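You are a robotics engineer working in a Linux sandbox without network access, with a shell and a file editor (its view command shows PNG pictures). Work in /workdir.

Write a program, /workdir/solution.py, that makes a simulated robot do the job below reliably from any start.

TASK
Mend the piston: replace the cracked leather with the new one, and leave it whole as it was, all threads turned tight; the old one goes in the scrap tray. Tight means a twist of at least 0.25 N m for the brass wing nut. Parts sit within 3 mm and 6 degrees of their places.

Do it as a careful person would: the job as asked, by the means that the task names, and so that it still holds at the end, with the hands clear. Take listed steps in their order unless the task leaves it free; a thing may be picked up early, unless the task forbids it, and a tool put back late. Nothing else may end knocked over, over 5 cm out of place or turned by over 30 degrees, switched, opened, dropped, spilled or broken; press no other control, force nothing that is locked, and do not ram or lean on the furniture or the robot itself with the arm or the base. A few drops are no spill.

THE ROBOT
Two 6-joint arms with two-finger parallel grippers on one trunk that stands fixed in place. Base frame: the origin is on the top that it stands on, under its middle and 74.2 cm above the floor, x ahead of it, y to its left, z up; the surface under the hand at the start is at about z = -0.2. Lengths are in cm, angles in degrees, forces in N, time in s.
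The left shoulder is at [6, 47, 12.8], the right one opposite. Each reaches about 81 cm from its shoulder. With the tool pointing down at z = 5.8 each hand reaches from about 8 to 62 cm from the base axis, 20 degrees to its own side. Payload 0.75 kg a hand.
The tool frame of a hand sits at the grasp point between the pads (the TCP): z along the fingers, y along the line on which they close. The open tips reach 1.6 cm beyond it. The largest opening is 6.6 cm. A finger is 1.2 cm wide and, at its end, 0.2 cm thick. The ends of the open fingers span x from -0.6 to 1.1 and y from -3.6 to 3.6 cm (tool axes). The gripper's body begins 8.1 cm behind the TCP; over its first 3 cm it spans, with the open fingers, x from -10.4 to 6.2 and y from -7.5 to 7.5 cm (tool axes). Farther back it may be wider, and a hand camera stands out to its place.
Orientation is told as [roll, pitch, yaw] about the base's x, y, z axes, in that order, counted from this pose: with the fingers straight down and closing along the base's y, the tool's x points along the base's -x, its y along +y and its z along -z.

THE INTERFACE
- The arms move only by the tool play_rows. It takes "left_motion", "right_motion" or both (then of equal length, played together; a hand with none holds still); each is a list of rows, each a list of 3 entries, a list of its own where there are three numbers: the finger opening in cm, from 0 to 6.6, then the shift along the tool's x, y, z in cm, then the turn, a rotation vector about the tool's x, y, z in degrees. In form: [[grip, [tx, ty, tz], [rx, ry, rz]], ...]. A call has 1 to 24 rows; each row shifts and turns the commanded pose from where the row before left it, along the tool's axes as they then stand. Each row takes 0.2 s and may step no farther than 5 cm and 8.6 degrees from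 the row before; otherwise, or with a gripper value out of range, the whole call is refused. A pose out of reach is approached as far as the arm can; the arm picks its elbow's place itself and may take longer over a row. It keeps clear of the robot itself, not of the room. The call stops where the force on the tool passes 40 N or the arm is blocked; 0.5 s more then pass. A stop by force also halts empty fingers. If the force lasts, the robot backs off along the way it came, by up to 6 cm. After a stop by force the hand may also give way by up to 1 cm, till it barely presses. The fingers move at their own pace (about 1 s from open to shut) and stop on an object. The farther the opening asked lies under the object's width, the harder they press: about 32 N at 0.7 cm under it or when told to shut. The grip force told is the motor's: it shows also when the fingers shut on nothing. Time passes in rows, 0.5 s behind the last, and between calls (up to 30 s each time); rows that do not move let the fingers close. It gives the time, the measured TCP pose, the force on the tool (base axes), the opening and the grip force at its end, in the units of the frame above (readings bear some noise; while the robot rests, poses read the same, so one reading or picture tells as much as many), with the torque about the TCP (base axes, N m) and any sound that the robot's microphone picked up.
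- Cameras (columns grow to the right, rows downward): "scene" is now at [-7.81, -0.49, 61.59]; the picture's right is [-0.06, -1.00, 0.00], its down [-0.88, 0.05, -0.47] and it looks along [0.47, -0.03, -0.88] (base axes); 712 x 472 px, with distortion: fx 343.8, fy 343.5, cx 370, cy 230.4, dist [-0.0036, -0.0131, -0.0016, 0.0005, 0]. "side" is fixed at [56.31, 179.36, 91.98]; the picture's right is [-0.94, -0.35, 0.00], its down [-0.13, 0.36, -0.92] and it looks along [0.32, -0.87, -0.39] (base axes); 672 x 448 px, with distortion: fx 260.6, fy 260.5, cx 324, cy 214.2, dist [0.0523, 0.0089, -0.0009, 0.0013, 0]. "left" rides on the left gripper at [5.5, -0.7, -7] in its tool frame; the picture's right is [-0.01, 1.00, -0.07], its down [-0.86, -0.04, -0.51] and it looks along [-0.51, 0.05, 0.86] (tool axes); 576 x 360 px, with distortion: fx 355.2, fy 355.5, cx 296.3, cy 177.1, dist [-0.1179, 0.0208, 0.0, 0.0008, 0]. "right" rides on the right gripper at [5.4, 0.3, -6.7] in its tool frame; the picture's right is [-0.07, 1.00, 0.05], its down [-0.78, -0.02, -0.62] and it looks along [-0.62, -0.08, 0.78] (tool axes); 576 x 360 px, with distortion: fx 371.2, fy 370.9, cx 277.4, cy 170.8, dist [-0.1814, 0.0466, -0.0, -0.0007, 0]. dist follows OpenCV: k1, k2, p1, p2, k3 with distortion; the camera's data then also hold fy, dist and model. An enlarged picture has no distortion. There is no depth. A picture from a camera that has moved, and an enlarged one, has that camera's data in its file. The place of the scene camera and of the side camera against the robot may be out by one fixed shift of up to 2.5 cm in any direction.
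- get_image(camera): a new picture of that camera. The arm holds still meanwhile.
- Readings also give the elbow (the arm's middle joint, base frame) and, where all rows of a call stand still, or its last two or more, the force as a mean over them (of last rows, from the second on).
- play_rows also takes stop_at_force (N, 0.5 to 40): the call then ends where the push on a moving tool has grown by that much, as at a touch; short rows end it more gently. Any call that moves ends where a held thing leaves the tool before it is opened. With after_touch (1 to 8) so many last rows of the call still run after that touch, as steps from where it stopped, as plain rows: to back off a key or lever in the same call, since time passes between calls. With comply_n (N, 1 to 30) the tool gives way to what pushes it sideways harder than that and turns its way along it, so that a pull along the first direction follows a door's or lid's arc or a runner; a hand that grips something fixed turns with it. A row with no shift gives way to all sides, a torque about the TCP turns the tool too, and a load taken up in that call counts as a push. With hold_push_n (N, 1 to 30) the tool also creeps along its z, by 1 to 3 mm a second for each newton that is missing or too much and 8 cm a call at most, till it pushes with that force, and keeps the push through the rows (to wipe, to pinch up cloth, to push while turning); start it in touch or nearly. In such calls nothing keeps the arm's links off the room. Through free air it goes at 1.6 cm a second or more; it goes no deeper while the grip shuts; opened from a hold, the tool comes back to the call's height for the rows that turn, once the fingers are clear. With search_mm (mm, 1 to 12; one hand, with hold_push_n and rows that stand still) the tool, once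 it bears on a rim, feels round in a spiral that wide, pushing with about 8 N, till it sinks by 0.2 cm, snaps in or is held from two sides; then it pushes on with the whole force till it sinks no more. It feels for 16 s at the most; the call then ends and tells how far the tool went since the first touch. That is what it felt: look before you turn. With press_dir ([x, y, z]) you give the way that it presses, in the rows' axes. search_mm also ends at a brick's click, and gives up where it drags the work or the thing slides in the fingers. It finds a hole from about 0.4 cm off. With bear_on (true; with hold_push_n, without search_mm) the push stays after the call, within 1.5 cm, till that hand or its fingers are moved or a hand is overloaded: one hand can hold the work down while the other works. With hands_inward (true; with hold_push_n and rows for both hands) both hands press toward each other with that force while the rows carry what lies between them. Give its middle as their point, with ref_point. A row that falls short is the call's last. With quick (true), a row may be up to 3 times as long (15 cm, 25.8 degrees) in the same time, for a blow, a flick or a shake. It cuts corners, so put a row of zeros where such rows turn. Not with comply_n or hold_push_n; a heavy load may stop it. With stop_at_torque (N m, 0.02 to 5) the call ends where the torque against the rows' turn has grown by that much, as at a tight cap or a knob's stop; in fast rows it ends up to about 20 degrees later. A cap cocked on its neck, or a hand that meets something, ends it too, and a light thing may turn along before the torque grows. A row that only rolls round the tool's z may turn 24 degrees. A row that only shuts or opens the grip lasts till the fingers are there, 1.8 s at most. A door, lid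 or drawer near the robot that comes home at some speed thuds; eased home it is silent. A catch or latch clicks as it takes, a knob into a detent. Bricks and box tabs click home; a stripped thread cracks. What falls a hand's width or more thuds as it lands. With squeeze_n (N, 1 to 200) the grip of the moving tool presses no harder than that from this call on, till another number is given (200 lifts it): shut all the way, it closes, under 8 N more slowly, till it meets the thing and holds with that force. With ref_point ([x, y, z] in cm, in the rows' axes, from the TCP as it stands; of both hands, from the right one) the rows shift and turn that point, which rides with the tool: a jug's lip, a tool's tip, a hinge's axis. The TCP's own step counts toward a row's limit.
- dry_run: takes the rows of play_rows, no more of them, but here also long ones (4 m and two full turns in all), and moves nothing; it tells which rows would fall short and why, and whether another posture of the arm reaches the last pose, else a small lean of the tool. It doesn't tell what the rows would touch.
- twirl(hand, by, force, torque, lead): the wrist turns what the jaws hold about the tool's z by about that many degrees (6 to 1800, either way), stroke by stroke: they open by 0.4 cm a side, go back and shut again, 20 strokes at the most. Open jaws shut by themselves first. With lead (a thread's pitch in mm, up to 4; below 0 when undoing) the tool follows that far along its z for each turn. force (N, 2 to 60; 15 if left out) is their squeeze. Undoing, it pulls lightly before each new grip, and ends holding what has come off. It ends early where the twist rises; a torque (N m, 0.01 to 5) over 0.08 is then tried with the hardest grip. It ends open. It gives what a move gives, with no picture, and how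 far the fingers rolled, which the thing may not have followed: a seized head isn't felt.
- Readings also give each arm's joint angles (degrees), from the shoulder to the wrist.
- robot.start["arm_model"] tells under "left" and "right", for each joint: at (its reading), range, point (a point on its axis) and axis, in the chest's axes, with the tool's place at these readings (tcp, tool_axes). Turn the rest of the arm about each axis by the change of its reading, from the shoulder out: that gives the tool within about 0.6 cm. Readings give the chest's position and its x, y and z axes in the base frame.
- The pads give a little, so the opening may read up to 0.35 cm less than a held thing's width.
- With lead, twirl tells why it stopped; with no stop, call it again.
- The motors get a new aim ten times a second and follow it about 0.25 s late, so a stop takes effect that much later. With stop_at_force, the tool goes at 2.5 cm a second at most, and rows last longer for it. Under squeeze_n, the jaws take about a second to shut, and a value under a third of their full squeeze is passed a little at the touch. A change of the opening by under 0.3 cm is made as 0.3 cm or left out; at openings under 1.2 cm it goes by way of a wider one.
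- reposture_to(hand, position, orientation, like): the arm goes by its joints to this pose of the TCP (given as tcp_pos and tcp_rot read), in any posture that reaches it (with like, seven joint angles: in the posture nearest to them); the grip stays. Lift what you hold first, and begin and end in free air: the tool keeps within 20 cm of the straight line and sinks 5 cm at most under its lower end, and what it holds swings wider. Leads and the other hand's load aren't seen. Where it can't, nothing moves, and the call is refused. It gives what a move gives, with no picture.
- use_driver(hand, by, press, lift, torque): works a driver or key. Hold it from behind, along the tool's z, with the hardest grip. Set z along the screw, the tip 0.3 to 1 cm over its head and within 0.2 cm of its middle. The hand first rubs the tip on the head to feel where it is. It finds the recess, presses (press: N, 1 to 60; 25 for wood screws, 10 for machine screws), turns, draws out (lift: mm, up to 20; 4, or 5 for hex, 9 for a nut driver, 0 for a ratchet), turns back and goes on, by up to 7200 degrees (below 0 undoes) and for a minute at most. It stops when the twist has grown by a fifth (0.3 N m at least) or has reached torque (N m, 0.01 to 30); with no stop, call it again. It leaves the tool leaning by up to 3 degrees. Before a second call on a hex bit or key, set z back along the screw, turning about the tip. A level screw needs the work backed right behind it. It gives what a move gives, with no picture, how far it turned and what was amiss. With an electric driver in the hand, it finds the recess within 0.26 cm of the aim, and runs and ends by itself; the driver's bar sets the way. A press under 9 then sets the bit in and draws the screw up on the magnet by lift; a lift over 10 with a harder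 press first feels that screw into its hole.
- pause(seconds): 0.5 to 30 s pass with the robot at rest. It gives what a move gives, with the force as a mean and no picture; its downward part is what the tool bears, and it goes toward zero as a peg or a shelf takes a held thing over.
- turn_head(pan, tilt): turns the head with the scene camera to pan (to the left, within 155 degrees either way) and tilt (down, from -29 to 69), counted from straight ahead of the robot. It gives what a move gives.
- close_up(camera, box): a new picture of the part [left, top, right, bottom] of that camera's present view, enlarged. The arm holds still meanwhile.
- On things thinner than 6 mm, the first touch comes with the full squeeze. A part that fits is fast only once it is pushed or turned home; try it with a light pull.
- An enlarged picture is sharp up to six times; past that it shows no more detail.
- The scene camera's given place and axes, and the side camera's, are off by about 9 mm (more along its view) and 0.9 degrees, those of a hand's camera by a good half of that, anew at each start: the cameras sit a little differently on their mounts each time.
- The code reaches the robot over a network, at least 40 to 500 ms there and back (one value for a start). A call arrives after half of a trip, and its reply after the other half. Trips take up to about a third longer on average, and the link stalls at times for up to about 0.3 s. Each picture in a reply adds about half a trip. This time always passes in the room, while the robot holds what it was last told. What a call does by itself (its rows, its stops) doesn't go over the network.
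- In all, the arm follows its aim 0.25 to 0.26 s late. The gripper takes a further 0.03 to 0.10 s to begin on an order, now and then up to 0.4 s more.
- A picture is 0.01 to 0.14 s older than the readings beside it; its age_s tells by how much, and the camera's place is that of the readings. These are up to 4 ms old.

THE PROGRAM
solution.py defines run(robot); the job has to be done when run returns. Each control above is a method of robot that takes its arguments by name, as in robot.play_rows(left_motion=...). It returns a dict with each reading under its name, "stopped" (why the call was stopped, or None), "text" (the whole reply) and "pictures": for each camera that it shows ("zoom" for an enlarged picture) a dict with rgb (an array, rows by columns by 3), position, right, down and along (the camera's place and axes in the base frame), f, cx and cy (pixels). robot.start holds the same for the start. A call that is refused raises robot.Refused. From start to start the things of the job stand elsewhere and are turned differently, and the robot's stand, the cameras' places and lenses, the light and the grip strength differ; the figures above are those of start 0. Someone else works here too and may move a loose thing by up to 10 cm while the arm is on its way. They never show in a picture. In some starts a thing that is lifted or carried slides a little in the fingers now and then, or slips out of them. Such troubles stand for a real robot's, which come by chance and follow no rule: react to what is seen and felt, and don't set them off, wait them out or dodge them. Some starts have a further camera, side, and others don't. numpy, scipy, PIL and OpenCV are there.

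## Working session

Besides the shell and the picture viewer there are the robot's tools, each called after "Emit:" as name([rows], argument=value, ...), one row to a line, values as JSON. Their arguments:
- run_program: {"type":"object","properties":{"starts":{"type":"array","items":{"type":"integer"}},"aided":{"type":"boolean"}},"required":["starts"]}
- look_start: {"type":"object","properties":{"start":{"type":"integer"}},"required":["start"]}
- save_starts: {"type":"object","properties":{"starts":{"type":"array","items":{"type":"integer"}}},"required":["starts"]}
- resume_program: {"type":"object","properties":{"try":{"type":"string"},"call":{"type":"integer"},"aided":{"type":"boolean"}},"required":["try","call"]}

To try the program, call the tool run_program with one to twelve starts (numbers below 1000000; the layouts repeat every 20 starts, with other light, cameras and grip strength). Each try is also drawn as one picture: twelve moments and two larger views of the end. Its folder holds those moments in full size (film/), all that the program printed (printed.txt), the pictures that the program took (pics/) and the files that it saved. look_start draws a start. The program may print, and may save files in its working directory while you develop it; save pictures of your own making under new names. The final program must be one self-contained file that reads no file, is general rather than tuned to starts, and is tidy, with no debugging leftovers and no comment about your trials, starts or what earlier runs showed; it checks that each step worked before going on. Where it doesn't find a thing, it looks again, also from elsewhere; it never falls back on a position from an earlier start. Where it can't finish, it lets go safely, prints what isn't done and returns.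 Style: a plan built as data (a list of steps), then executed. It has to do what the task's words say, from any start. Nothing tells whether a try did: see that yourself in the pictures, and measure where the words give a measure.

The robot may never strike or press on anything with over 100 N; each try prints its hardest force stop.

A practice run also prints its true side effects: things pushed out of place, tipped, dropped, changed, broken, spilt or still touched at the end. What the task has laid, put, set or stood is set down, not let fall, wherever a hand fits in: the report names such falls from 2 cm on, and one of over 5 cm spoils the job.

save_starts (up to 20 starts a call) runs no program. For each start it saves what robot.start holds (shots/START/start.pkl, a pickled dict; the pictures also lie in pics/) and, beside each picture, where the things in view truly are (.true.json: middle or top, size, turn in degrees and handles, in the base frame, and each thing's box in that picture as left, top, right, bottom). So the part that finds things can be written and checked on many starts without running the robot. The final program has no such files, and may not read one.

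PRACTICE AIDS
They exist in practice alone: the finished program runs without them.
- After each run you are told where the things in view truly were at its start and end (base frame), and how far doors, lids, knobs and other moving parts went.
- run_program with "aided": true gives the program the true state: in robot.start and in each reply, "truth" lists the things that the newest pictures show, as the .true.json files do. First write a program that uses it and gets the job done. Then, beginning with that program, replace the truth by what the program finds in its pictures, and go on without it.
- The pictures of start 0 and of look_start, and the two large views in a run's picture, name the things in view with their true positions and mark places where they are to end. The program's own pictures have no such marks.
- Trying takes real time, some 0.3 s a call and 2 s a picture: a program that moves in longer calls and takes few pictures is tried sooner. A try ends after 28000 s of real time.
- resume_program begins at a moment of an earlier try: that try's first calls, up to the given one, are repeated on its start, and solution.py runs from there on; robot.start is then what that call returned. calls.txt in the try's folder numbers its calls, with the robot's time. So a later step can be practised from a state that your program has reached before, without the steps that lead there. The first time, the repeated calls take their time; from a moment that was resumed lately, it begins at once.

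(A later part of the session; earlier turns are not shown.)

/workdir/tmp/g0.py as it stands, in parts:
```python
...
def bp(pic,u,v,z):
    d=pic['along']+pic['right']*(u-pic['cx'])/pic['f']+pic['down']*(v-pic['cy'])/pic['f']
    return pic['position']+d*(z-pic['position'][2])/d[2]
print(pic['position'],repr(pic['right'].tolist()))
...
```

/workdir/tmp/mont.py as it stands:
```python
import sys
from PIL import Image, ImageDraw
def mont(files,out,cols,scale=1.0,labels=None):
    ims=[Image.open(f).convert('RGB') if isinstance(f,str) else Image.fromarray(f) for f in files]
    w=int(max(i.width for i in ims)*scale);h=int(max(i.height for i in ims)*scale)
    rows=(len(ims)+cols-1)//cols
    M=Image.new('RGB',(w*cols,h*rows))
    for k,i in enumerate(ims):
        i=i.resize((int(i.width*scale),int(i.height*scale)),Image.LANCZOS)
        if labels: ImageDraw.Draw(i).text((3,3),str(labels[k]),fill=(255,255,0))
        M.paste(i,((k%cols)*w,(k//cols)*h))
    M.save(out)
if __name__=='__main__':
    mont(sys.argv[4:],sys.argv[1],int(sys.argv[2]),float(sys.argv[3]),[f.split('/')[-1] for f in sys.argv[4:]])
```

View /workdir/tmp/a.jpg

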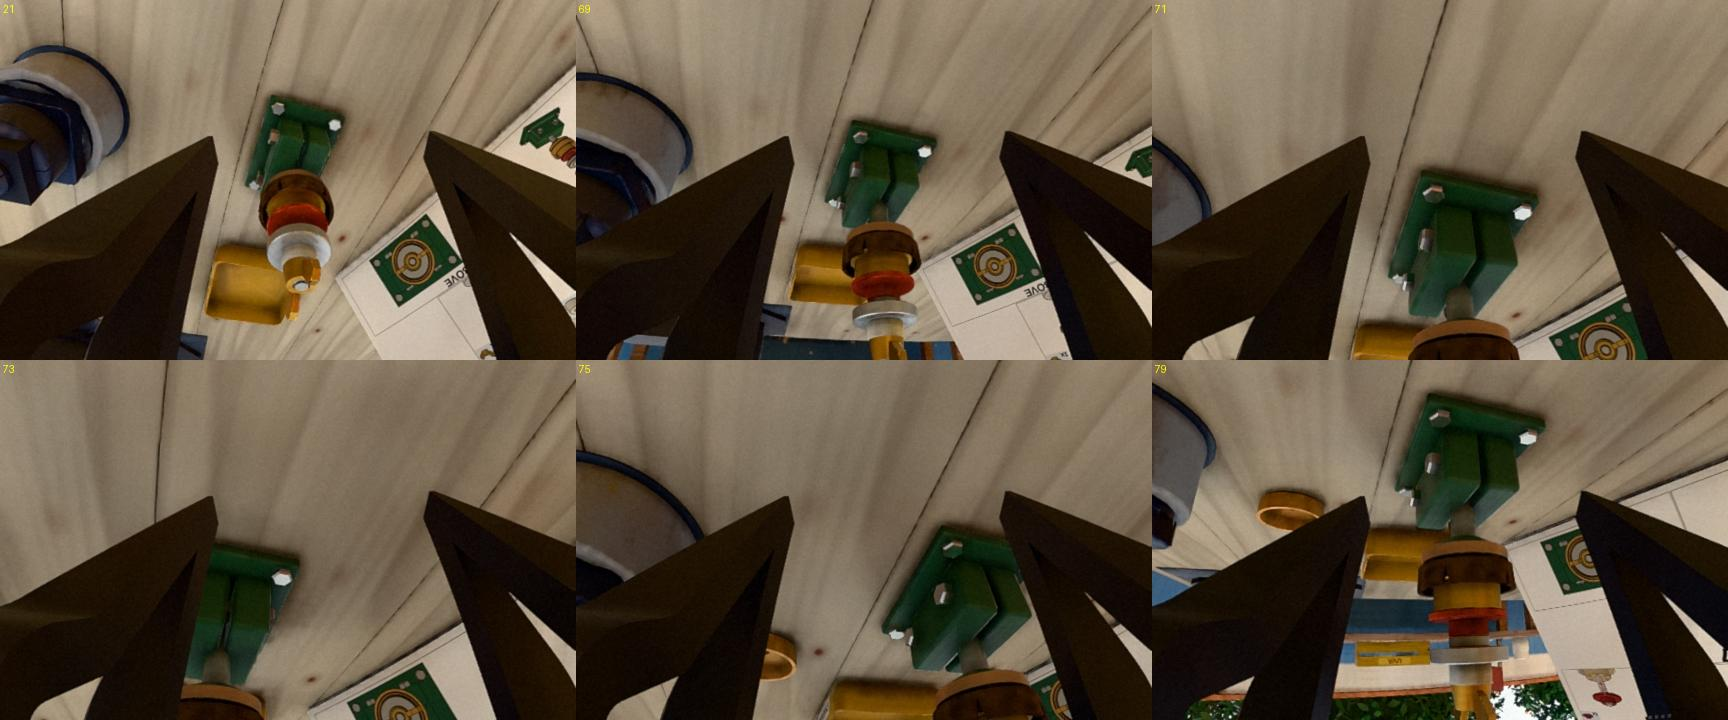

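```bash
cd /workdir; mkdir -p src; cat > src/a_geometry.py <<'E'
import cv2
import numpy as np
from scipy import ndimage
from scipy.optimize import least_squares
from scipy.spatial.transform import Rotation

# ---------------------------------------------------------------- poses
# Lengths are in cm, angles in degrees; a pose is a 4 x 4 matrix.

UP = np.array([0.0, 0.0, 1.0])
TOOL_DOWN = np.diag([-1.0, 1.0, -1.0])
norm = np.linalg.norm


def unit(v):
    return v / np.maximum(norm(v, axis=-1, keepdims=True), 1e-12)


def rot(vector):
    return cv2.Rodrigues(np.radians(np.asarray(vector, float)))[0]


def rot_z(angle):
    return rot([0, 0, angle])


def rotvec(matrix):
    return Rotation.from_matrix(matrix).as_rotvec(degrees=True)


def pose(position=(0, 0, 0), axes=np.eye(3)):
    result = np.eye(4)
    result[:3, :3], result[:3, 3] = axes, position
    return result


def inverse(frame):
    return np.linalg.inv(frame)


def apply(frame, points):
    return np.asarray(points, float) @ frame[:3, :3].T + frame[:3, 3]


def scaled(frame, size):
    return frame @ np.diag([size, size, size, 1.0])


def shifted(frame, shift):
    return pose(frame[:3, 3] + shift, frame[:3, :3])


def twisted(frame, twist):
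    """The pose moved by a shift and a rotation vector along its own axes."""
    return frame @ pose(twist[:3], rot(twist[3:6]))


def twist_between(first, second):
    step = inverse(first) @ second
    return np.r_[step[:3, 3], rotvec(step[:3, :3])]


def wrap(angle, period=360.0):
    return (angle + period / 2) % period - period / 2


def bearing(vector):
    return np.degrees(np.arctan2(vector[1], vector[0]))


def heading(angle):
    angle = np.radians(angle)
    return np.stack([np.cos(angle), np.sin(angle), np.zeros_like(angle)], -1)


def angle_between(a, b):
    return np.degrees(np.arccos(np.clip(unit(a) @ unit(b), -1, 1)))


def swing(a, b):
    """The least rotation that takes direction a to direction b."""
    return rot(unit(np.cross(a, b)) * angle_between(a, b))


# ---------------------------------------------------------------- solids
# A solid gives points on the edges that a camera may see, with their
# directions, and tells which points it hides from a camera.

class Lathe:
    """A solid of revolution, given by its closed outline of (radius, height)."""

    def __init__(self, *outline, spacing=0.2):
        self.outline = np.array(outline, float)
        self.steps = np.roll(self.outline, -1, 0) - self.outline
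        points, tangents = [], []
        for radius, height in self.outline:
            if radius > 0:
                count = max(20, int(2 * np.pi * round(radius, 1) / spacing))
                angles = np.arange(count) * 360 / count
                points.append(radius * heading(angles) + height * UP)
                tangents.append(heading(angles + 90))
        self.rims = np.vstack(points), np.vstack(tangents)
        self.flanks = np.array([
            [*(corner + step * share), step[0] / step[1]]
            for corner, step in zip(self.outline, self.steps) if abs(step[1]) > 0.25
            for share in np.linspace(0.2, 0.8, max(2, int(abs(round(step[1], 1)) / spacing)))])

    def edges(self, eye):
        radius, height, slope = self.flanks.T
        cosine = (radius + slope * (eye[2] - height)) / max(norm(eye[:2]), 1e-6)
        seen = abs(cosine) < 0.98
        points, tangents = [self.rims[0]], [self.rims[1]]
        for side in (1, -1):
            out = heading(bearing(eye) + side * np.degrees(np.arccos(cosine[seen])))
            points.append(out * radius[seen, None] + height[seen, None] * UP)
            tangents.append(unit(out * slope[seen, None] + UP))
        return np.vstack(points), np.vstack(tangents)

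    def hides(self, points, eye):
        ray = unit(eye - points)
        climb = np.where(abs(ray[:, 2:]) < 1e-5, 1e-5, ray[:, 2:])
        start = (self.outline[:, 1] - points[:, 2:]) / climb
        rate = self.steps[:, 1] / climb
        pp = (points[:, :2] ** 2).sum(1)[:, None]
        pr = (points[:, :2] * ray[:, :2]).sum(1)[:, None]
        rr = (ray[:, :2] ** 2).sum(1)[:, None]
        radius, growth = self.outline[:, 0], self.steps[:, 0]
        a = rr * rate ** 2 - growth ** 2 + 1e-12
        b = pr * rate + rr * start * rate - radius * growth
        square = b * b - a * (pp + 2 * pr * start + rr * start ** 2 - radius ** 2)
        hidden = np.zeros(len(points), bool)
        for sign in (1, -1):
            share = (-b + sign * np.sqrt(np.maximum(square, 0))) / a
            hidden |= ((square > 0) & (share > 0) & (share < 1)
                       & (start + share * rate > 0.04)).any(1)
        return hidden


class Prism:
    """A convex solid between two polygons with matching corners."""

    def __init__(self, first, second, spacing=0.35):
        first, second = np.array(first, float), np.array(second, float)
        after = np.roll(np.arange(len(first)), -1)
        points, tangents = [], []
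        for a, b in zip(np.vstack([first, second, first]),
                        np.vstack([first[after], second[after], second])):
            count = max(1, int(round(norm(b - a), 1) / spacing))
            points.append(a + np.outer((np.arange(count) + 1) / (count + 1), b - a))
            tangents.append(np.tile(unit(b - a), (count, 1)))
        self.rims = np.vstack(points), np.vstack(tangents)
        self.corners = np.vstack([first, second])
        anchors = np.vstack([first, first[:1], second[:1]])
        normals = unit(np.vstack([np.cross(first[after] - first, second - first)] + [
            np.cross(face[1] - face[0], face[2] - face[0]) for face in (first, second)]))
        outward = np.sign(((anchors - self.corners.mean(0)) * normals).sum(1))
        self.normals = normals * outward[:, None]
        self.offsets = (anchors * self.normals).sum(1)

    def edges(self, eye):
        return self.rims

    def hides(self, points, eye):
        towards = unit(eye - points) @ self.normals.T + 1e-9
        reach = (self.offsets - 0.005 - points @ self.normals.T) / towards
        enter = np.where(towards < 0, reach, 0).max(1)
        return np.where(towards > 0, reach, np.inf).min(1) > np.maximum(enter, 0)


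def block(x, y, z):
    """A box, given by its three ranges."""
    floor = [(x[0], y[0]), (x[1], y[0]), (x[1], y[1]), (x[0], y[1])]
    return Prism(*([(*corner, height) for corner in floor] for height in z))


def visible_edges(bodies, screens=()):
    """The edge points of bodies, each (solids, pose in the camera), that neither they
    nor the screens hide: points and directions in each body's frame, and its index."""
    everything = [(solids, inverse(frame)) for solids, frame in (*bodies, *screens)]
    found = [(*solid.edges(everything[index][1][:3, 3]), index)
             for index, (solids, _) in enumerate(bodies) for solid in solids]
    points = np.vstack([f[0] for f in found])
    tangents = np.vstack([f[1] for f in found])
    owner = np.concatenate([np.full(len(f[0]), f[2]) for f in found])
    in_camera = np.vstack([apply(bodies[f[2]][1], f[0]) for f in found])
    seen = np.flatnonzero(in_camera[:, 2] > 0.7 * norm(in_camera[:, :2], axis=1) + 0.5)
    for solids, back in everything:
        for solid in solids:
            seen = seen[~solid.hides(apply(back, in_camera[seen]), back[:3, 3])]
    return points[seen], tangents[seen], owner[seen]


E
cat > src/b_vision.py <<'E'
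# ---------------------------------------------------------------- pictures

class View:
    """A picture with its camera's data."""

    def __init__(self, picture):
        self.rgb = np.ascontiguousarray(picture["rgb"], np.uint8)
        self.height, self.width = self.rgb.shape[:2]
        axes = np.array([picture[name] for name in ("right", "down", "along")], float).T
        self.told = pose(picture["position"], Rotation.from_matrix(axes).as_matrix())
        self.focal = np.array([picture["f"], picture.get("fy") or picture["f"]], float)
        self.centre = np.array([picture["cx"], picture["cy"]], float) - 0.5
        self.dist = np.zeros(5) if picture.get("dist") is None else np.array(picture["dist"], float)
        self.tone = cv2.GaussianBlur(np.log(self.rgb.astype(np.float32) + 25), (0, 0), 0.8)
        self.covered = np.zeros((self.height, self.width), np.uint8)

    def project(self, points):
        """Pixels of points given in the camera's frame."""
        flat = points[..., :2] / np.maximum(points[..., 2:], 0.1)
        k1, k2, p1, p2, k3 = self.dist
        x, y = flat[..., :1], flat[..., 1:]
        rr = np.minimum(x * x + y * y, 2.0)
        skew = np.concatenate([2 * p1 * x * y + p2 * (rr + 2 * x * x),
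                               2 * p2 * x * y + p1 * (rr + 2 * y * y)], -1)
        return self.centre + self.focal * (flat * (1 + rr * (k1 + rr * (k2 + rr * k3))) + skew)

    def rays(self, pixels):
        """Directions, in the camera's frame, in which the pixels look."""
        pixels = np.asarray(pixels, float)
        rays = np.concatenate([(pixels - self.centre) / self.focal,
                               np.ones_like(pixels[..., :1])], -1)
        for _ in range(12):
            rays[..., :2] += (pixels - self.project(rays)) / self.focal
        return unit(rays)

    def shows(self, pixels, border=3):
        x, y = np.round(np.moveaxis(pixels, -1, 0)).astype(int)
        inside = (x >= border) & (y >= border) & (x < self.width - border) & (y < self.height - border)
        return inside & (self.covered[y.clip(0, self.height - 1), x.clip(0, self.width - 1)] == 0)

    def sample(self, image, pixels):
        return cv2.remap(image, pixels.astype(np.float32), None, cv2.INTER_LINEAR,
                         borderMode=cv2.BORDER_REPLICATE)

    def outline(self, bodies, screens=()):
        """Visible edge points of the bodies, their owners, pixels and normals in the picture."""
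        points, tangents, owner = visible_edges(bodies, screens)
        pixels = self.project(placed(bodies, points, owner))
        along = self.project(placed(bodies, points + 0.01 * tangents, owner)) - pixels
        keep = self.shows(pixels)
        return points[keep], owner[keep], pixels[keep], unit(along[keep, ::-1] * [1, -1])

    def edge_strength(self, pixels, normals, reach):
        """How clearly (0 to 1) an edge crosses each normal, at offsets along it."""
        offsets = np.arange(-reach - 1, reach + 1.1, 0.5)
        line = pixels[:, None] + offsets[:, None] * normals[:, None]
        aside = normals[:, None, ::-1] * [1.2, -1.2]
        left, middle, right = (self.sample(self.tone, line + k * aside) for k in (-1, 0, 1))
        mean = (left + middle + right) / 3
        across = norm(mean[:, 2:] - mean[:, :-2], axis=2)
        askew = norm(right - left, axis=2)[:, 2:-2] / 2.4
        before, here, after = across[:, :-2], across[:, 1:-1], across[:, 2:]
        peak = (here >= before) & (here > after)
        where = offsets[2:-2] + peak * 0.25 * (after - before) / np.maximum(2 * here - before - after, 1e-6)
        return where, peak * here ** 2 / (here ** 2 + 0.06 ** 2 + 6 * askew ** 2)

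    def support(self, bodies, screens=(), slack=1.0):
        """For each body, how well (0 to 1) the picture shows its edges, and how many are in sight."""
        _, owner, pixels, normals = self.outline(bodies, screens)
        counts = np.bincount(owner, minlength=len(bodies))
        if not len(owner):
            return np.zeros(len(bodies)), counts
        where, strength = self.edge_strength(pixels, normals, np.ceil(3 * slack))
        found = (strength * np.exp(-0.5 * (where / slack) ** 2)).max(1)
        return np.bincount(owner, found, len(bodies)) / np.maximum(counts, 8), counts


def placed(bodies, points, owner):
    frames = np.array([frame for _, frame in bodies])[owner]
    return np.einsum("nij,nj->ni", frames[:, :3, :3], points) + frames[:, :3, 3]


def fit_edges(views, arrange, spread, start=None, slacks=(3, 2.5, 2, 1.5, 1.2, 1, 0.8, 0.8)):
    """Adjusts parameters till the bodies' edges lie on the edges in the pictures.

    arrange(parameters) gives (bodies, screens) for each view. The parameters are expected
    within about spread of zero. Gives them and their covariance."""
    spread = np.asarray(spread, float)
    values = np.zeros(len(spread)) if start is None else np.array(start, float)
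    for slack in slacks:
        layout = arrange(values)
        nudged = [arrange(values + nudge) for nudge in np.diag(spread * 1e-3)]
        slopes, wheres, strengths = [], [], []
        for index, (view, (bodies, screens)) in enumerate(zip(views, layout)):
            points, owner, pixels, normals = view.outline(bodies, screens)
            if len(points):
                where, strength = view.edge_strength(pixels, normals, np.ceil(3 * slack + 1))
                wheres.append(where)
                strengths.append(strength)
                slopes.append(np.stack([
                    ((view.project(placed(other[index][0], points, owner)) - pixels) * normals).sum(1)
                    for other in nudged], 1) * 1e3)
        if not slopes:
            return values, np.diag(spread ** 2)
        slope, where, strength = np.vstack(slopes), np.vstack(wheres), np.vstack(strengths)
        step = np.zeros(len(spread))
        for _ in range(6):
            match = strength ** 2 * np.exp(-0.5 * ((where - (slope @ step)[:, None]) / slack) ** 2)
            total = match.sum(1)
            aim = (match * where).sum(1) / (total + 1e-9)
            weight = total / (total + 0.1) / (1.5 * slack) ** 2
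            normal = slope.T @ (slope * weight[:, None]) + np.eye(len(spread))
            step = np.linalg.solve(normal, slope.T @ (weight * aim) - values / spread)
        values = values + step * spread
    return values, np.linalg.inv(normal) * np.outer(spread, spread)


class EdgeSearch:
    """Slides an outline over a picture to find where it matches the edges."""
    BINS = 12

    def __init__(self, view, blur=3):
        self.view = view
        dx, dy = (cv2.Sobel(view.tone, cv2.CV_32F, *order) / 8 for order in ((1, 0), (0, 1)))
        xx, xy, yy = (dx * dx).sum(2), (dx * dy).sum(2), (dy * dy).sum(2)
        self.maps = []
        for c, s, _ in heading(np.arange(self.BINS) * 180 / self.BINS):
            across = c * c * xx + 2 * c * s * xy + s * s * yy
            clear = (across / (across + 0.05 ** 2 + 10 * (xx + yy - across))).astype(np.float32)
            clear[view.covered > 0] = 0
            clear = cv2.dilate(clear, cv2.getStructuringElement(cv2.MORPH_ELLIPSE, (blur, blur)))
            self.maps.append(clear)
        clutter = np.mean(self.maps, 0)
        self.maps = [cv2.GaussianBlur(clear - 0.7 * clutter, (0, 0), blur / 4) for clear in self.maps]

    def scores(self, pixels, normals, reach):
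        """The match for every shift of up to reach pixels, as rows by columns."""
        side = 2 * reach + 1
        total = np.zeros((side, side), np.float32)
        bins = np.round(bearing(normals.T) * self.BINS / 180).astype(int) % self.BINS
        for (x, y), index in zip(np.round(pixels).astype(int) - reach, bins):
            patch = self.maps[index][max(y, 0):max(y + side, 0), max(x, 0):max(x + side, 0)]
            top, left = max(-y, 0), max(-x, 0)
            total[top:top + patch.shape[0], left:left + patch.shape[1]] += patch
        return total / max(len(pixels), 20)

    def best(self, bodies, reach, screens=()):
        """The best match within reach: its score and the camera's turn that brings it about."""
        points, tangents, owner = visible_edges(bodies, screens)
        if len(points) < 10:
            return 0.0, np.eye(4)
        points, tangents, owner = (a[::1 + len(a) // 400] for a in (points, tangents, owner))
        pixels = self.view.project(placed(bodies, points, owner))
        along = self.view.project(placed(bodies, points + 0.01 * tangents, owner)) - pixels
        scores = self.scores(pixels, along[:, ::-1] * [1, -1], reach)
        shift = np.array(np.unravel_index(scores.argmax(), scores.shape))[::-1] - reach
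        middle = np.clip(pixels.mean(0), 0, [self.view.width, self.view.height])
        return scores.max(), pose(axes=swing(*self.view.rays([middle, middle + shift])))


E
cat > tmp/lib.py <<'E'
import pickle,sys,json,glob,time
sys.path[:0]=['/workdir/tmp','/workdir/dev']
from mont import mont
for f in ['a_geometry','b_vision']: exec(open(f'/workdir/src/{f}.py').read())
np.set_printoptions(precision=2, suppress=True, linewidth=200)
def tcp(r,h): return pose(r[h+'_tcp_pos'],Rotation.from_euler('xyz',r[h+'_tcp_rot'],degrees=True).as_matrix()@TOOL_DOWN)
def truth(r,name): return [o for o in r['truth'] if o['name']==name and 'centre' in o][0]
def draw(view,bodies,screens=(),k=2,crop=None):
    im=cv2.resize(view.rgb,None,fx=k,fy=k,interpolation=cv2.INTER_CUBIC)
    im=(255*(im/255.)**0.7).astype(np.uint8)
    _,o,px,n=view.outline(bodies,screens)
    for p,i in zip(px,o): cv2.circle(im,tuple(np.round(((p+.5)*k-.5)*16).astype(int)),12,[(255,0,255),(0,255,255),(0,0,255)][i%3],-1,cv2.LINE_AA,4)
    if crop:
        c=((px.max(0)+px.min(0))/2*k).astype(int) if len(px) else np.array([300,300])
        x=int(np.clip(c[0]-crop[0]//2,0,im.shape[1]-crop[0]));y=int(np.clip(c[1]-crop[1]//2,0,im.shape[0]-crop[1]))
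        im=im[y:y+crop[1],x:x+crop[0]]
    return im
E
cat > tmp/geo.py <<'E'
from lib import *
G0=dict(px=5.1,py=3.55,pt=.7,bx=4.25,by=2.7,br=.58,bt=1.15,kx=3.55,ky=2.05,kg=.17,kt=4.6,sx=2.25,sz=2.6,sy=2.6,sr=.6,stem=.85,fr=2.5,f0=6.8,fc=6.3,fcr=1.3,
 lr=2.82,li=2.48,f1=2.15,f1h=.8,f2=1.8,vr=2.08,vt=.4,vh=1.02,gh=.97,gt=.6,gr=2.02,sp=1.1,n0=1.05,n1=.88,nh=1.35,nb=.55,rod=.42,rt=15.4,wt=.25,
 w1x=2.1,w1z=.9,w2x=2.55,w2z=1.9,w3x=2.2,w3z=2.5,w4x=1.5,w4z=2.3,w0z=.2,w5z=1.3)
def model(g):
    g=type('G',(),g)
    hexa=lambda r,a=30:r*heading(np.arange(6)*60.+a)
    foot=[block((-g.px,g.px),(-g.py,g.py),(0,g.pt))]+[block((-g.kx,g.kx),(s*g.kg,s*g.ky),(g.pt,g.kt)) for s in(1,-1)]
    for sx in(1,-1):
        for sy in(1,-1):
            foot.append(Prism(*(hexa(g.br)+[sx*g.bx,sy*g.by,z] for z in(g.pt,g.bt)),spacing=.25))
            foot.append(Prism(*(hexa(g.sr)[:,[0,2,1]]+[sx*g.sx,sy*y,g.sz] for y in(g.ky,g.sy)),spacing=.25))
    foot.append(Lathe((0,g.kt),(g.stem,g.kt),(g.stem,g.f0),(g.fr,g.f0),(g.fr,7.5),(g.rod,7.5),(g.rod,g.rt),(0,g.rt)))
    h=.55
    leather=[Lathe((h,0),(g.lr,0),(g.lr,1.6),(g.li,1.6),(g.li,.4),(h,.4))]
    fol=[Lathe((h,0),(g.f1,0),(g.f1,g.f1h),(g.f2,g.f1h),(g.f2,2.4),(h,2.4))]
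    val=[Lathe((h,0),(g.vr,0),(g.vr,g.vt),(g.vh,g.vt),(g.vh,1.3),(h,1.3))]
    gua=[Lathe((h,0),(g.gh,0),(g.gh,g.gt),(g.gr,g.gt),(g.gr,1.4),(h,1.4))]
    spa=[Lathe((h,0),(g.sp,0),(g.sp,1.1),(h,1.1))]
    W=[(.8,g.w0z),(g.w1x,g.w1z),(g.w2x,g.w2z),(g.w3x,g.w3z),(g.w4x,g.w4z),(.8,g.w5z)]
    nut=[Lathe((g.nb,0),(g.n0,0),(g.n1,g.nh),(g.nb,g.nh))]+[Prism(*([(s*x,y,z) for x,z in W] for y in(-g.wt,g.wt)),spacing=.2) for s in(1,-1)]
    return [(foot,0),(leather,7.5),(fol,7.9),(val,10.3),(gua,11.6),(spa,13.0),(nut,14.1)]
def bodies(M,T): return [(s,T@pose([0,0,z])) for s,z in M]
def cover_dark(v,h,L):
    # crude finger mask for offline work
    poly=FM[h]
    for p in poly: cv2.fillPoly(v.covered,[p],1)
def piston_truth(r):
    c=truth(r,'cracked leather');n=truth(r,'brass wing nut');z0=truth(r,'scrap tray')['foot_top_z'][0]
    s=(n['foot_top_z'][1]+n['foot_top_z'][0]+n['centre'][2]-3*z0)/(16.6+14.1+15.35)
    return pose([*c['centre'][:2],z0],rot_z(c['yaw'])),s
def locate(v,M,T0,s,reach=60):
    es=EdgeSearch(v,5)
    piv=pose([0,0,9*s])
    best=[]
    for d in(0.93,1,1.07):
      for a in((0,0),(3,0),(-3,0),(0,3),(0,-3)):
        T=twisted(T0@piv,[0,0,0,*a,0]);T[:3,3]*=d
        sc,Q=es.best(bodies(M,scaled(T@inverse(piv),s)),reach);best.append((sc,Q@T))
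    best.sort(key=lambda b:-b[0]);out=[]
    for sc,T in best[:2]:
        ar=lambda p:[(bodies(M,scaled(twisted(T,p)@inverse(piv),s)),())]
        p,C=fit_edges([v],ar,[1,1,1,4,4,4])
        su,n=v.support(*ar(p)[0]);out.append(((su*n).sum()/max(n.sum(),1),twisted(T,p)@inverse(piv),np.sqrt(np.diag(C)),sc))
    return max(out,key=lambda o:o[0])
if __name__=='__main__':
    M=model(G0)
    L=pickle.load(open('runs/003_start3/log.pkl','rb'))
    P,s=piston_truth(L[0][2]);ims=[]
    for i in[4,21,23,69,71,79]:
        v=View(list(L[i][2]['pictures'].values())[0]);t=time.time()
        su,T,sd,sc=locate(v,M,inverse(v.told)@P,s,100)
        print(i,su,sc,twist_between(P,v.told@T),sd,time.time()-t)
        ims.append(draw(v,bodies(M,scaled(T,s)),k=3 if i>4 else 2,crop=(600,720)))
    mont(ims,'tmp/a.jpg',3)
E
python3 tmp/geo.py
```

```text
4 0.46303293929703854 0.47966143 [ 0.14  0.56  0.03  0.88  0.8  -0.41] [0.   0.02 0.05 0.04 0.03 0.08] 1.477938175201416
21 0.470801160066575 0.4564794 [ 0.88 -0.03 -0.66 -0.36 -0.51 -0.3 ] [0.02 0.01 0.03 0.07 0.12 0.16] 1.784456729888916
23 0.49465384354849956 0.42832103 [ 0.74  0.09 -0.59 -0.57 -0.37  0.3 ] [0.01 0.   0.03 0.06 0.1  0.19] 1.0668056011199951
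69 0.4250242761423807 0.40677127 [ 0.91  0.23 -0.46 -0.5   0.03  0.21] [0.03 0.01 0.02 0.08 0.17 0.18] 0.8470678329467773
71 0.3689522927628778 0.2266042 [ 0.28  0.14 -0.35 -0.89  1.42  2.03] [0.04 0.02 0.02 0.14 0.21 0.15] 0.7065391540527344
79 0.4061996864510808 0.40313905 [ 0.71  0.66 -0.08 -0.11  0.66  0.66] [0.02 0.01 0.   0.07 0.13 0.15] 0.8732762336730957
```

View /workdir/tmp/a.jpg

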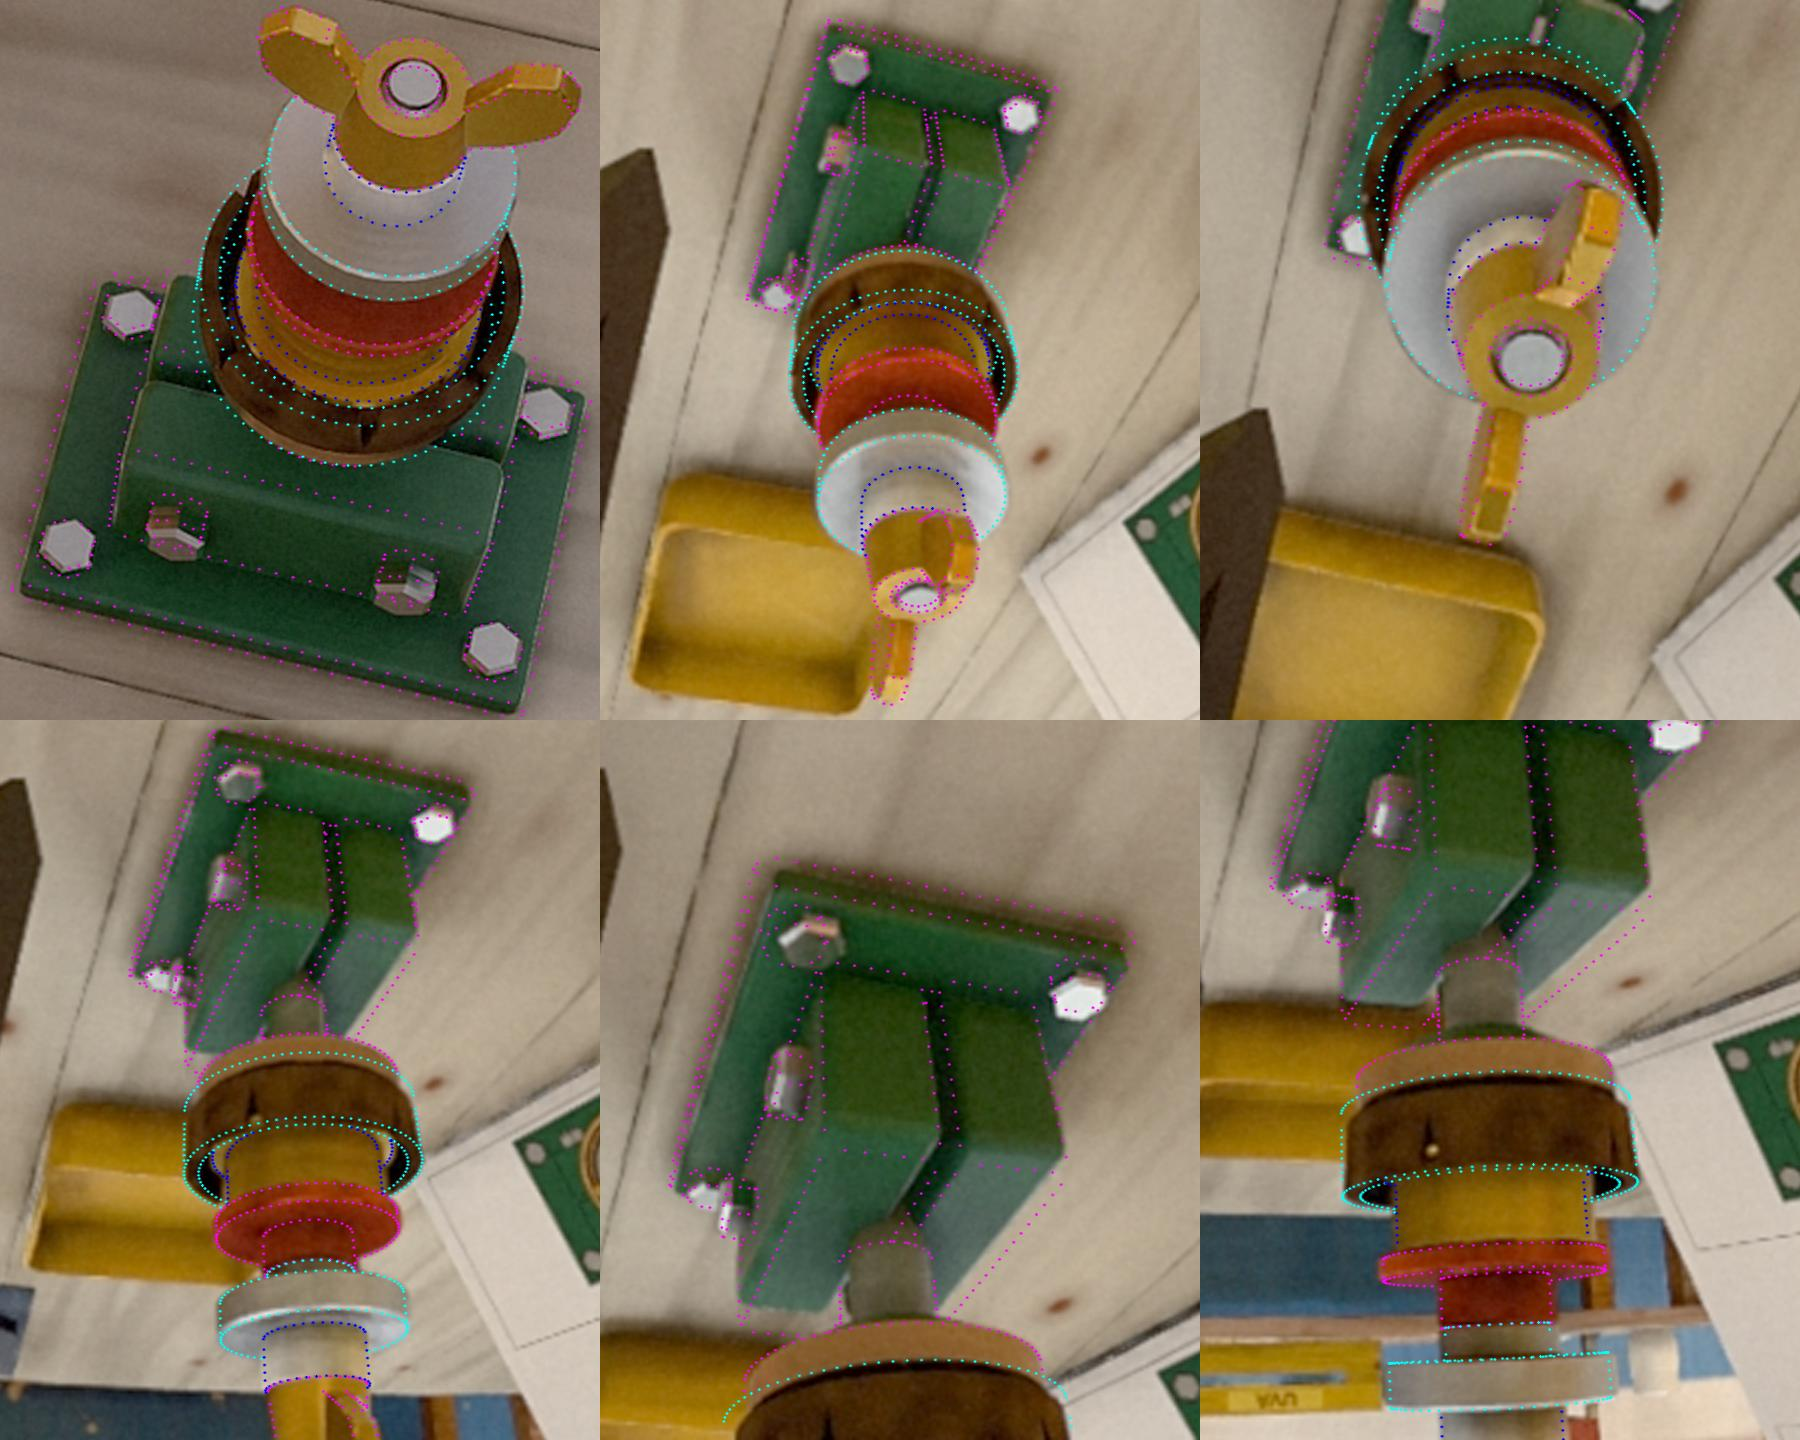

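```bash
cd /workdir; cat > tmp/calib.py <<'E'
from lib import *
def all_edges(bodies):
    out=[];tan=[]
    for solids,fr in bodies:
        eye=inverse(fr)[:3,3]
        for s in solids:
            p,t=s.edges(eye);out.append(apply(fr,p));tan.append(apply(fr,p+.01*t))
    return np.vstack(out),np.vstack(tan)
def joint(G,keys,build,items,slacks,gs=0.3,log=True):
    """items: dict(view, bodies(M,p), p, spread)"""
    G=dict(G);G00=dict(G)
    for slack in slacks:
        M=build(G);Ms=[build({**G,k:G[k]+1e-5}) for k in keys]
        A=np.eye(len(keys))/gs**2;b=np.array([(G00[k]-G[k])/gs**2 for k in keys]);back=[];sup=[]
        for it in items:
            Js=[];aims=[];ws=[]
            for vi,v in enumerate(it['views']):
                f=lambda M,p:it['bodies'](M,p,vi)
                B=f(M,it['p']);P,Tn=all_edges(B);px=v.project(P);n=unit((v.project(Tn)-px)[:,::-1]*[1,-1])
                ok=np.flatnonzero(v.shows(px)&(P[:,2]>1))
                for solids,fr in B+(it['screens'](it['p'],vi) if 'screens' in it else []):
                    bk=inverse(fr)
                    for s in solids: ok=ok[~s.hides(apply(bk,P[ok]),bk[:3,3])]
                if len(ok)<5: continue
                px,n=px[ok],n[ok]
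                def d(B2):
                    Q=all_edges(B2)[0]
                    return ((v.project(Q[ok])-px)*n).sum(1)*1e5 if len(Q)==len(P) else np.zeros(len(ok))
                Js.append(np.stack([d(f(m,it['p'])) for m in Ms]+[d(f(M,it['p']+e*1e-5)) for e in np.eye(len(it['p']))],1))
                sl=slack*it.get('k',1)
                wh,st=v.edge_strength(px,n,np.ceil(3*sl+1));m=st**2*np.exp(-.5*(wh/sl)**2);t=m.sum(1)
                aims.append((m*wh).sum(1)/(t+1e-9));ws.append(t/(t+.1)/(1.5*sl)**2);sup.append((st*np.exp(-.5*wh**2)).max(1).mean())
            if not Js: continue
            J=np.vstack(Js);aim=np.concatenate(aims);w=np.concatenate(ws)
            H=J.T@(J*w[:,None]);g=J.T@(w*aim);k=len(keys);sp=np.array(it['spread'],float)
            Hp=np.linalg.inv(H[k:,k:]+np.diag(1/sp**2));gp=g[k:]-it['p']/sp**2
            A+=H[:k,:k]-H[:k,k:]@Hp@H[k:,:k];b+=g[:k]-H[:k,k:]@Hp@gp;back.append((it,Hp,gp,H[k:,:k]))
        dg=np.linalg.solve(A,b)
        for k,x in zip(keys,dg): G[k]+=1.3*x
        for it,Hp,gp,Hpg in back: it['p']=it['p']+1.3*Hp@(gp-Hpg@dg)
        if log: print(slack,round(np.mean(sup),3),abs(dg).max().round(3),end='; ',flush=True)
    sd=np.sqrt(np.diag(np.linalg.inv(A)))
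    print();print(', '.join(f'{k}={G[k]:.3f}'+('?' if s>.03 else '') for k,s in zip(keys,sd)))
    return G
E
cat > tmp/fing.py <<'E'
from calib import *
F0=dict(xa=-.55,xb=.55,y0=0.,y1=.13,z=1.6,zb=1.6,xc=-2.0,xd=1.45,y2=.3,y3=1.85)
def fmodel(g):
    g=type('G',(),g)
    return [[Prism([(g.xa,s*g.y0,g.zb),(g.xb,s*g.y0,g.z),(g.xb,s*g.y1,g.z),(g.xa,s*g.y1,g.zb)],[(g.xc,s*g.y2,-2.2),(g.xd,s*g.y2,-2.2),(g.xd,s*g.y3,-2.2),(g.xc,s*g.y3,-2.2)],spacing=.08)] for s in(1,-1)]
def fb(M,T,w): return [(m,T@pose([0,s*w/2,0])) for m,s in zip(M,(1,-1))]
def fstrip(M):
    for (m,) in M:
        k=m.rims[0][:,2]>-2.19;m.rims=(m.rims[0][k],m.rims[1][k])
    return M
def item(vs,ws,T):
    M=fstrip(fmodel(F0));es=EdgeSearch(vs[0],3);best=[]
    for d in np.arange(-1.8,1.81,.1):
        for sh in([0,0],):
            T2=shifted(T,[0,0,d]);sc,Q=es.best(fb(M,T2,ws[0]),60)
            tip=apply(T2,[0,0,.3]);t2=apply(Q,tip);best.append((sc,shifted(T2,t2*tip[2]/t2[2]-tip)))
    T2=max(best,key=lambda b:b[0])[1]
    p=np.r_[T2[:3,3]-T[:3,3],0,0,0]
    it=dict(views=vs,p=p,spread=[.4,.4,.6,.4,.4,.4],bodies=lambda M,p,i:fb(M,twisted(np.eye(4),p)@T,ws[i]),T=T)
    it['p'],_=fit_edges(vs,lambda p:[(it['bodies'](M,p,i),()) for i in range(len(vs))],it['spread'],p,(6,5,4,3,2,2))
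    return it
if __name__=='__main__':
    items=[]
    for s in(0,3,9):
        L=pickle.load(open(f'runs/003_start{s}/log.pkl','rb'))
        for h,I in(('left',[8,10,12,14]),('right',[86,88,90,92])):
            vs=[View(L[i][2]['pictures'][h]) for i in I];ws=[L[i-1][2][h+'_width'] for i in I]
            items.append(item(vs,ws,inverse(vs[0].told)@tcp(L[I[0]-1][2],h)));items[-1]['id']=(s,h);print(ws)
    for s in range(1,20):
        d=pickle.load(open(f'shots/{s}/start.pkl','rb'))
        for h in('left','right'):
            v=View(d['pictures'][h]);items.append(item([v],[d[h+'_width']],inverse(v.told)@tcp(d,h)));items[-1]['id']=(s+100,h)
    G=joint(F0,[k for k in F0 if k not in('y2','xd')],lambda g:fstrip(fmodel(g)),items,[3,3,2,2,2,1.5,1.5,1,1,1,1,.8,.8,.8,.8])
    M=fstrip(fmodel(G))
    for it in items[:22]: print(it['id'],it['p'],it['views'][0].support(it['bodies'](M,it['p'],0))[0],inverse(it['T'])[:3,3],inverse(it['T'])[:3,2])
    print(np.std([it['p'] for it in items],0),np.mean([it['p'] for it in items],0))
    pickle.dump((G,{it['id']:twisted(np.eye(4),it['p'])@it['T'] for it in items}),open('tmp/fing.pkl','wb'))
    mont([draw(it['views'][i],it['bodies'](M,it['p'],i))[150:620,150:1000] for it,i in((items[0],0),(items[1],2),(items[9],0),(items[14],0))],'tmp/a.jpg',2)
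E
python3 tmp/fing.py
```

```text
[6.61, 4.51, 2.49, 1.29]
[6.61, 4.51, 2.49, 1.29]
[6.6, 4.51, 2.51, 1.31]
[6.6, 4.51, 2.51, 1.31]
[6.59, 4.5, 2.5, 1.3]
[6.59, 4.5, 2.5, 1.3]
3 0.464 0.632; 3 0.595 0.46; 2 0.785 0.248; 2 0.834 0.084; 2 0.831 0.031; 1.5 0.833 0.087; 1.5 0.841 0.029; 1 0.84 0.104; 1 0.844 0.032; 1 0.844 0.009; 1 0.844 0.001; 0.8 0.844 0.032; 0.8 0.845 0.008; 0.8 0.844 0.003; 0.8 0.844 0.001; 
xa=-0.167, xb=0.828, y0=-0.002, y1=0.152, z=0.922, zb=0.922, xc=-1.268, y3=1.539
(0, 'left') [ 0.07 -0.39  1.43  0.13  0.85  0.05] [0.92 0.81] [ 5.4  -0.66 -6.99] [-0.51  0.05  0.86]
(0, 'right') [ 0.16 -0.17 -0.62 -0.16  0.35 -0.39] [0.84 0.86] [ 5.38  0.32 -6.63] [-0.62 -0.09  0.78]
(3, 'left') [ 0.11 -0.06  1.34 -0.14  0.24 -0.04] [0.95 0.77] [ 4.78 -0.63 -6.53] [-0.61  0.02  0.79]
(3, 'right') [-0.1  -0.5   0.6  -0.13 -0.07 -0.05] [0.87 0.94] [ 5.    0.2  -6.58] [-0.53 -0.1   0.85]
(9, 'left') [ 0.05 -0.5   0.29 -0.5  -0.05 -0.07] [0.93 0.84] [ 4.7  -0.52 -6.96] [-0.56  0.1   0.82]
(9, 'right') [ 0.33 -0.72  0.01 -0.13  0.08  0.27] [0.86 0.91] [ 5.05  0.84 -6.73] [-0.63 -0.03  0.78]
(101, 'left') [ 0.33 -0.61 -0.42  0.17 -0.36 -0.25] [0.84 0.86] [ 4.46  0.35 -6.41] [-0.6   0.08  0.8 ]
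(101, 'right') [-0.27 -1.21  1.01 -0.1  -0.2  -0.06] [0.89 0.89] [ 5.39  0.23 -6.64] [-0.54 -0.04  0.84]
(102, 'left') [ 0.08 -0.51  1.51  0.18  0.3   0.66] [0.85 0.72] [ 5.33 -0.62 -6.99] [-0.51  0.05  0.86]
(102, 'right') [-0.09 -0.05  0.37  0.53 -0.01  0.14] [0.84 0.9 ] [ 5.36 -0.16 -6.68] [-0.61 -0.04  0.79]
(103, 'left') [ 0.12 -0.03  1.35 -0.03  0.22 -0.08] [0.75 0.8 ] [ 4.77 -0.62 -6.54] [-0.61  0.02  0.79]
(103, 'right') [-0.11 -0.5   0.6  -0.02  0.11 -0.01] [0.9  0.83] [ 5.    0.19 -6.56] [-0.53 -0.09  0.85]
(104, 'left') [-0.12 -0.35  0.83  0.23 -0.01 -0.18] [0.88 0.76] [ 5.11  0.36 -6.92] [-0.64  0.06  0.77]
(104, 'right') [-0.35 -0.43  0.73 -0.08  0.03  0.04] [0.77 0.8 ] [ 5.19  0.64 -6.69] [-0.59 -0.09  0.8 ]
(105, 'left') [ 0.36 -0.24 -0.48  0.38  0.16 -0.38] [0.75 0.82] [ 5.64 -0.04 -6.96] [-0.51  0.05  0.86]
(105, 'right') [-0.27 -0.39  2.47  0.21 -0.08  0.31] [0.89 0.86] [ 4.89  0.79 -6.02] [-0.58 -0.02  0.81]
(106, 'left') [-0.14  0.07  0.21  0.25 -0.11  0.01] [0.83 0.81] [ 4.69 -0.26 -6.95] [-0.53 -0.03  0.84]
(106, 'right') [ 0.04 -0.4  -0.28  0.41  0.1   0.05] [0.67 0.75] [ 5.27 -0.2  -6.42] [-0.5  -0.1   0.86]
(107, 'left') [ 0.55  0.14  0.59 -0.08  0.35  0.15] [0.78 0.86] [ 5.2   0.19 -6.73] [-0.54 -0.    0.84]
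(107, 'right') [-0.07 -0.18 -0.09 -0.21 -0.21  0.47] [0.82 0.81] [ 4.82  0.76 -6.48] [-0.53 -0.05  0.85]
(108, 'left') [-0.01 -0.73  0.58  0.02 -0.2   0.7 ] [0.82 0.74] [ 5.08 -0.08 -6.82] [-0.54  0.04  0.84]
(108, 'right') [-0.02 -0.29 -0.54  0.45  0.01  0.25] [0.87 0.85] [ 5.25  0.62 -6.63] [-0.57 -0.05  0.82]
[0.27 0.28 0.68 0.27 0.24 0.31] [ 0.02 -0.38  0.52  0.03  0.05  0.01]
```

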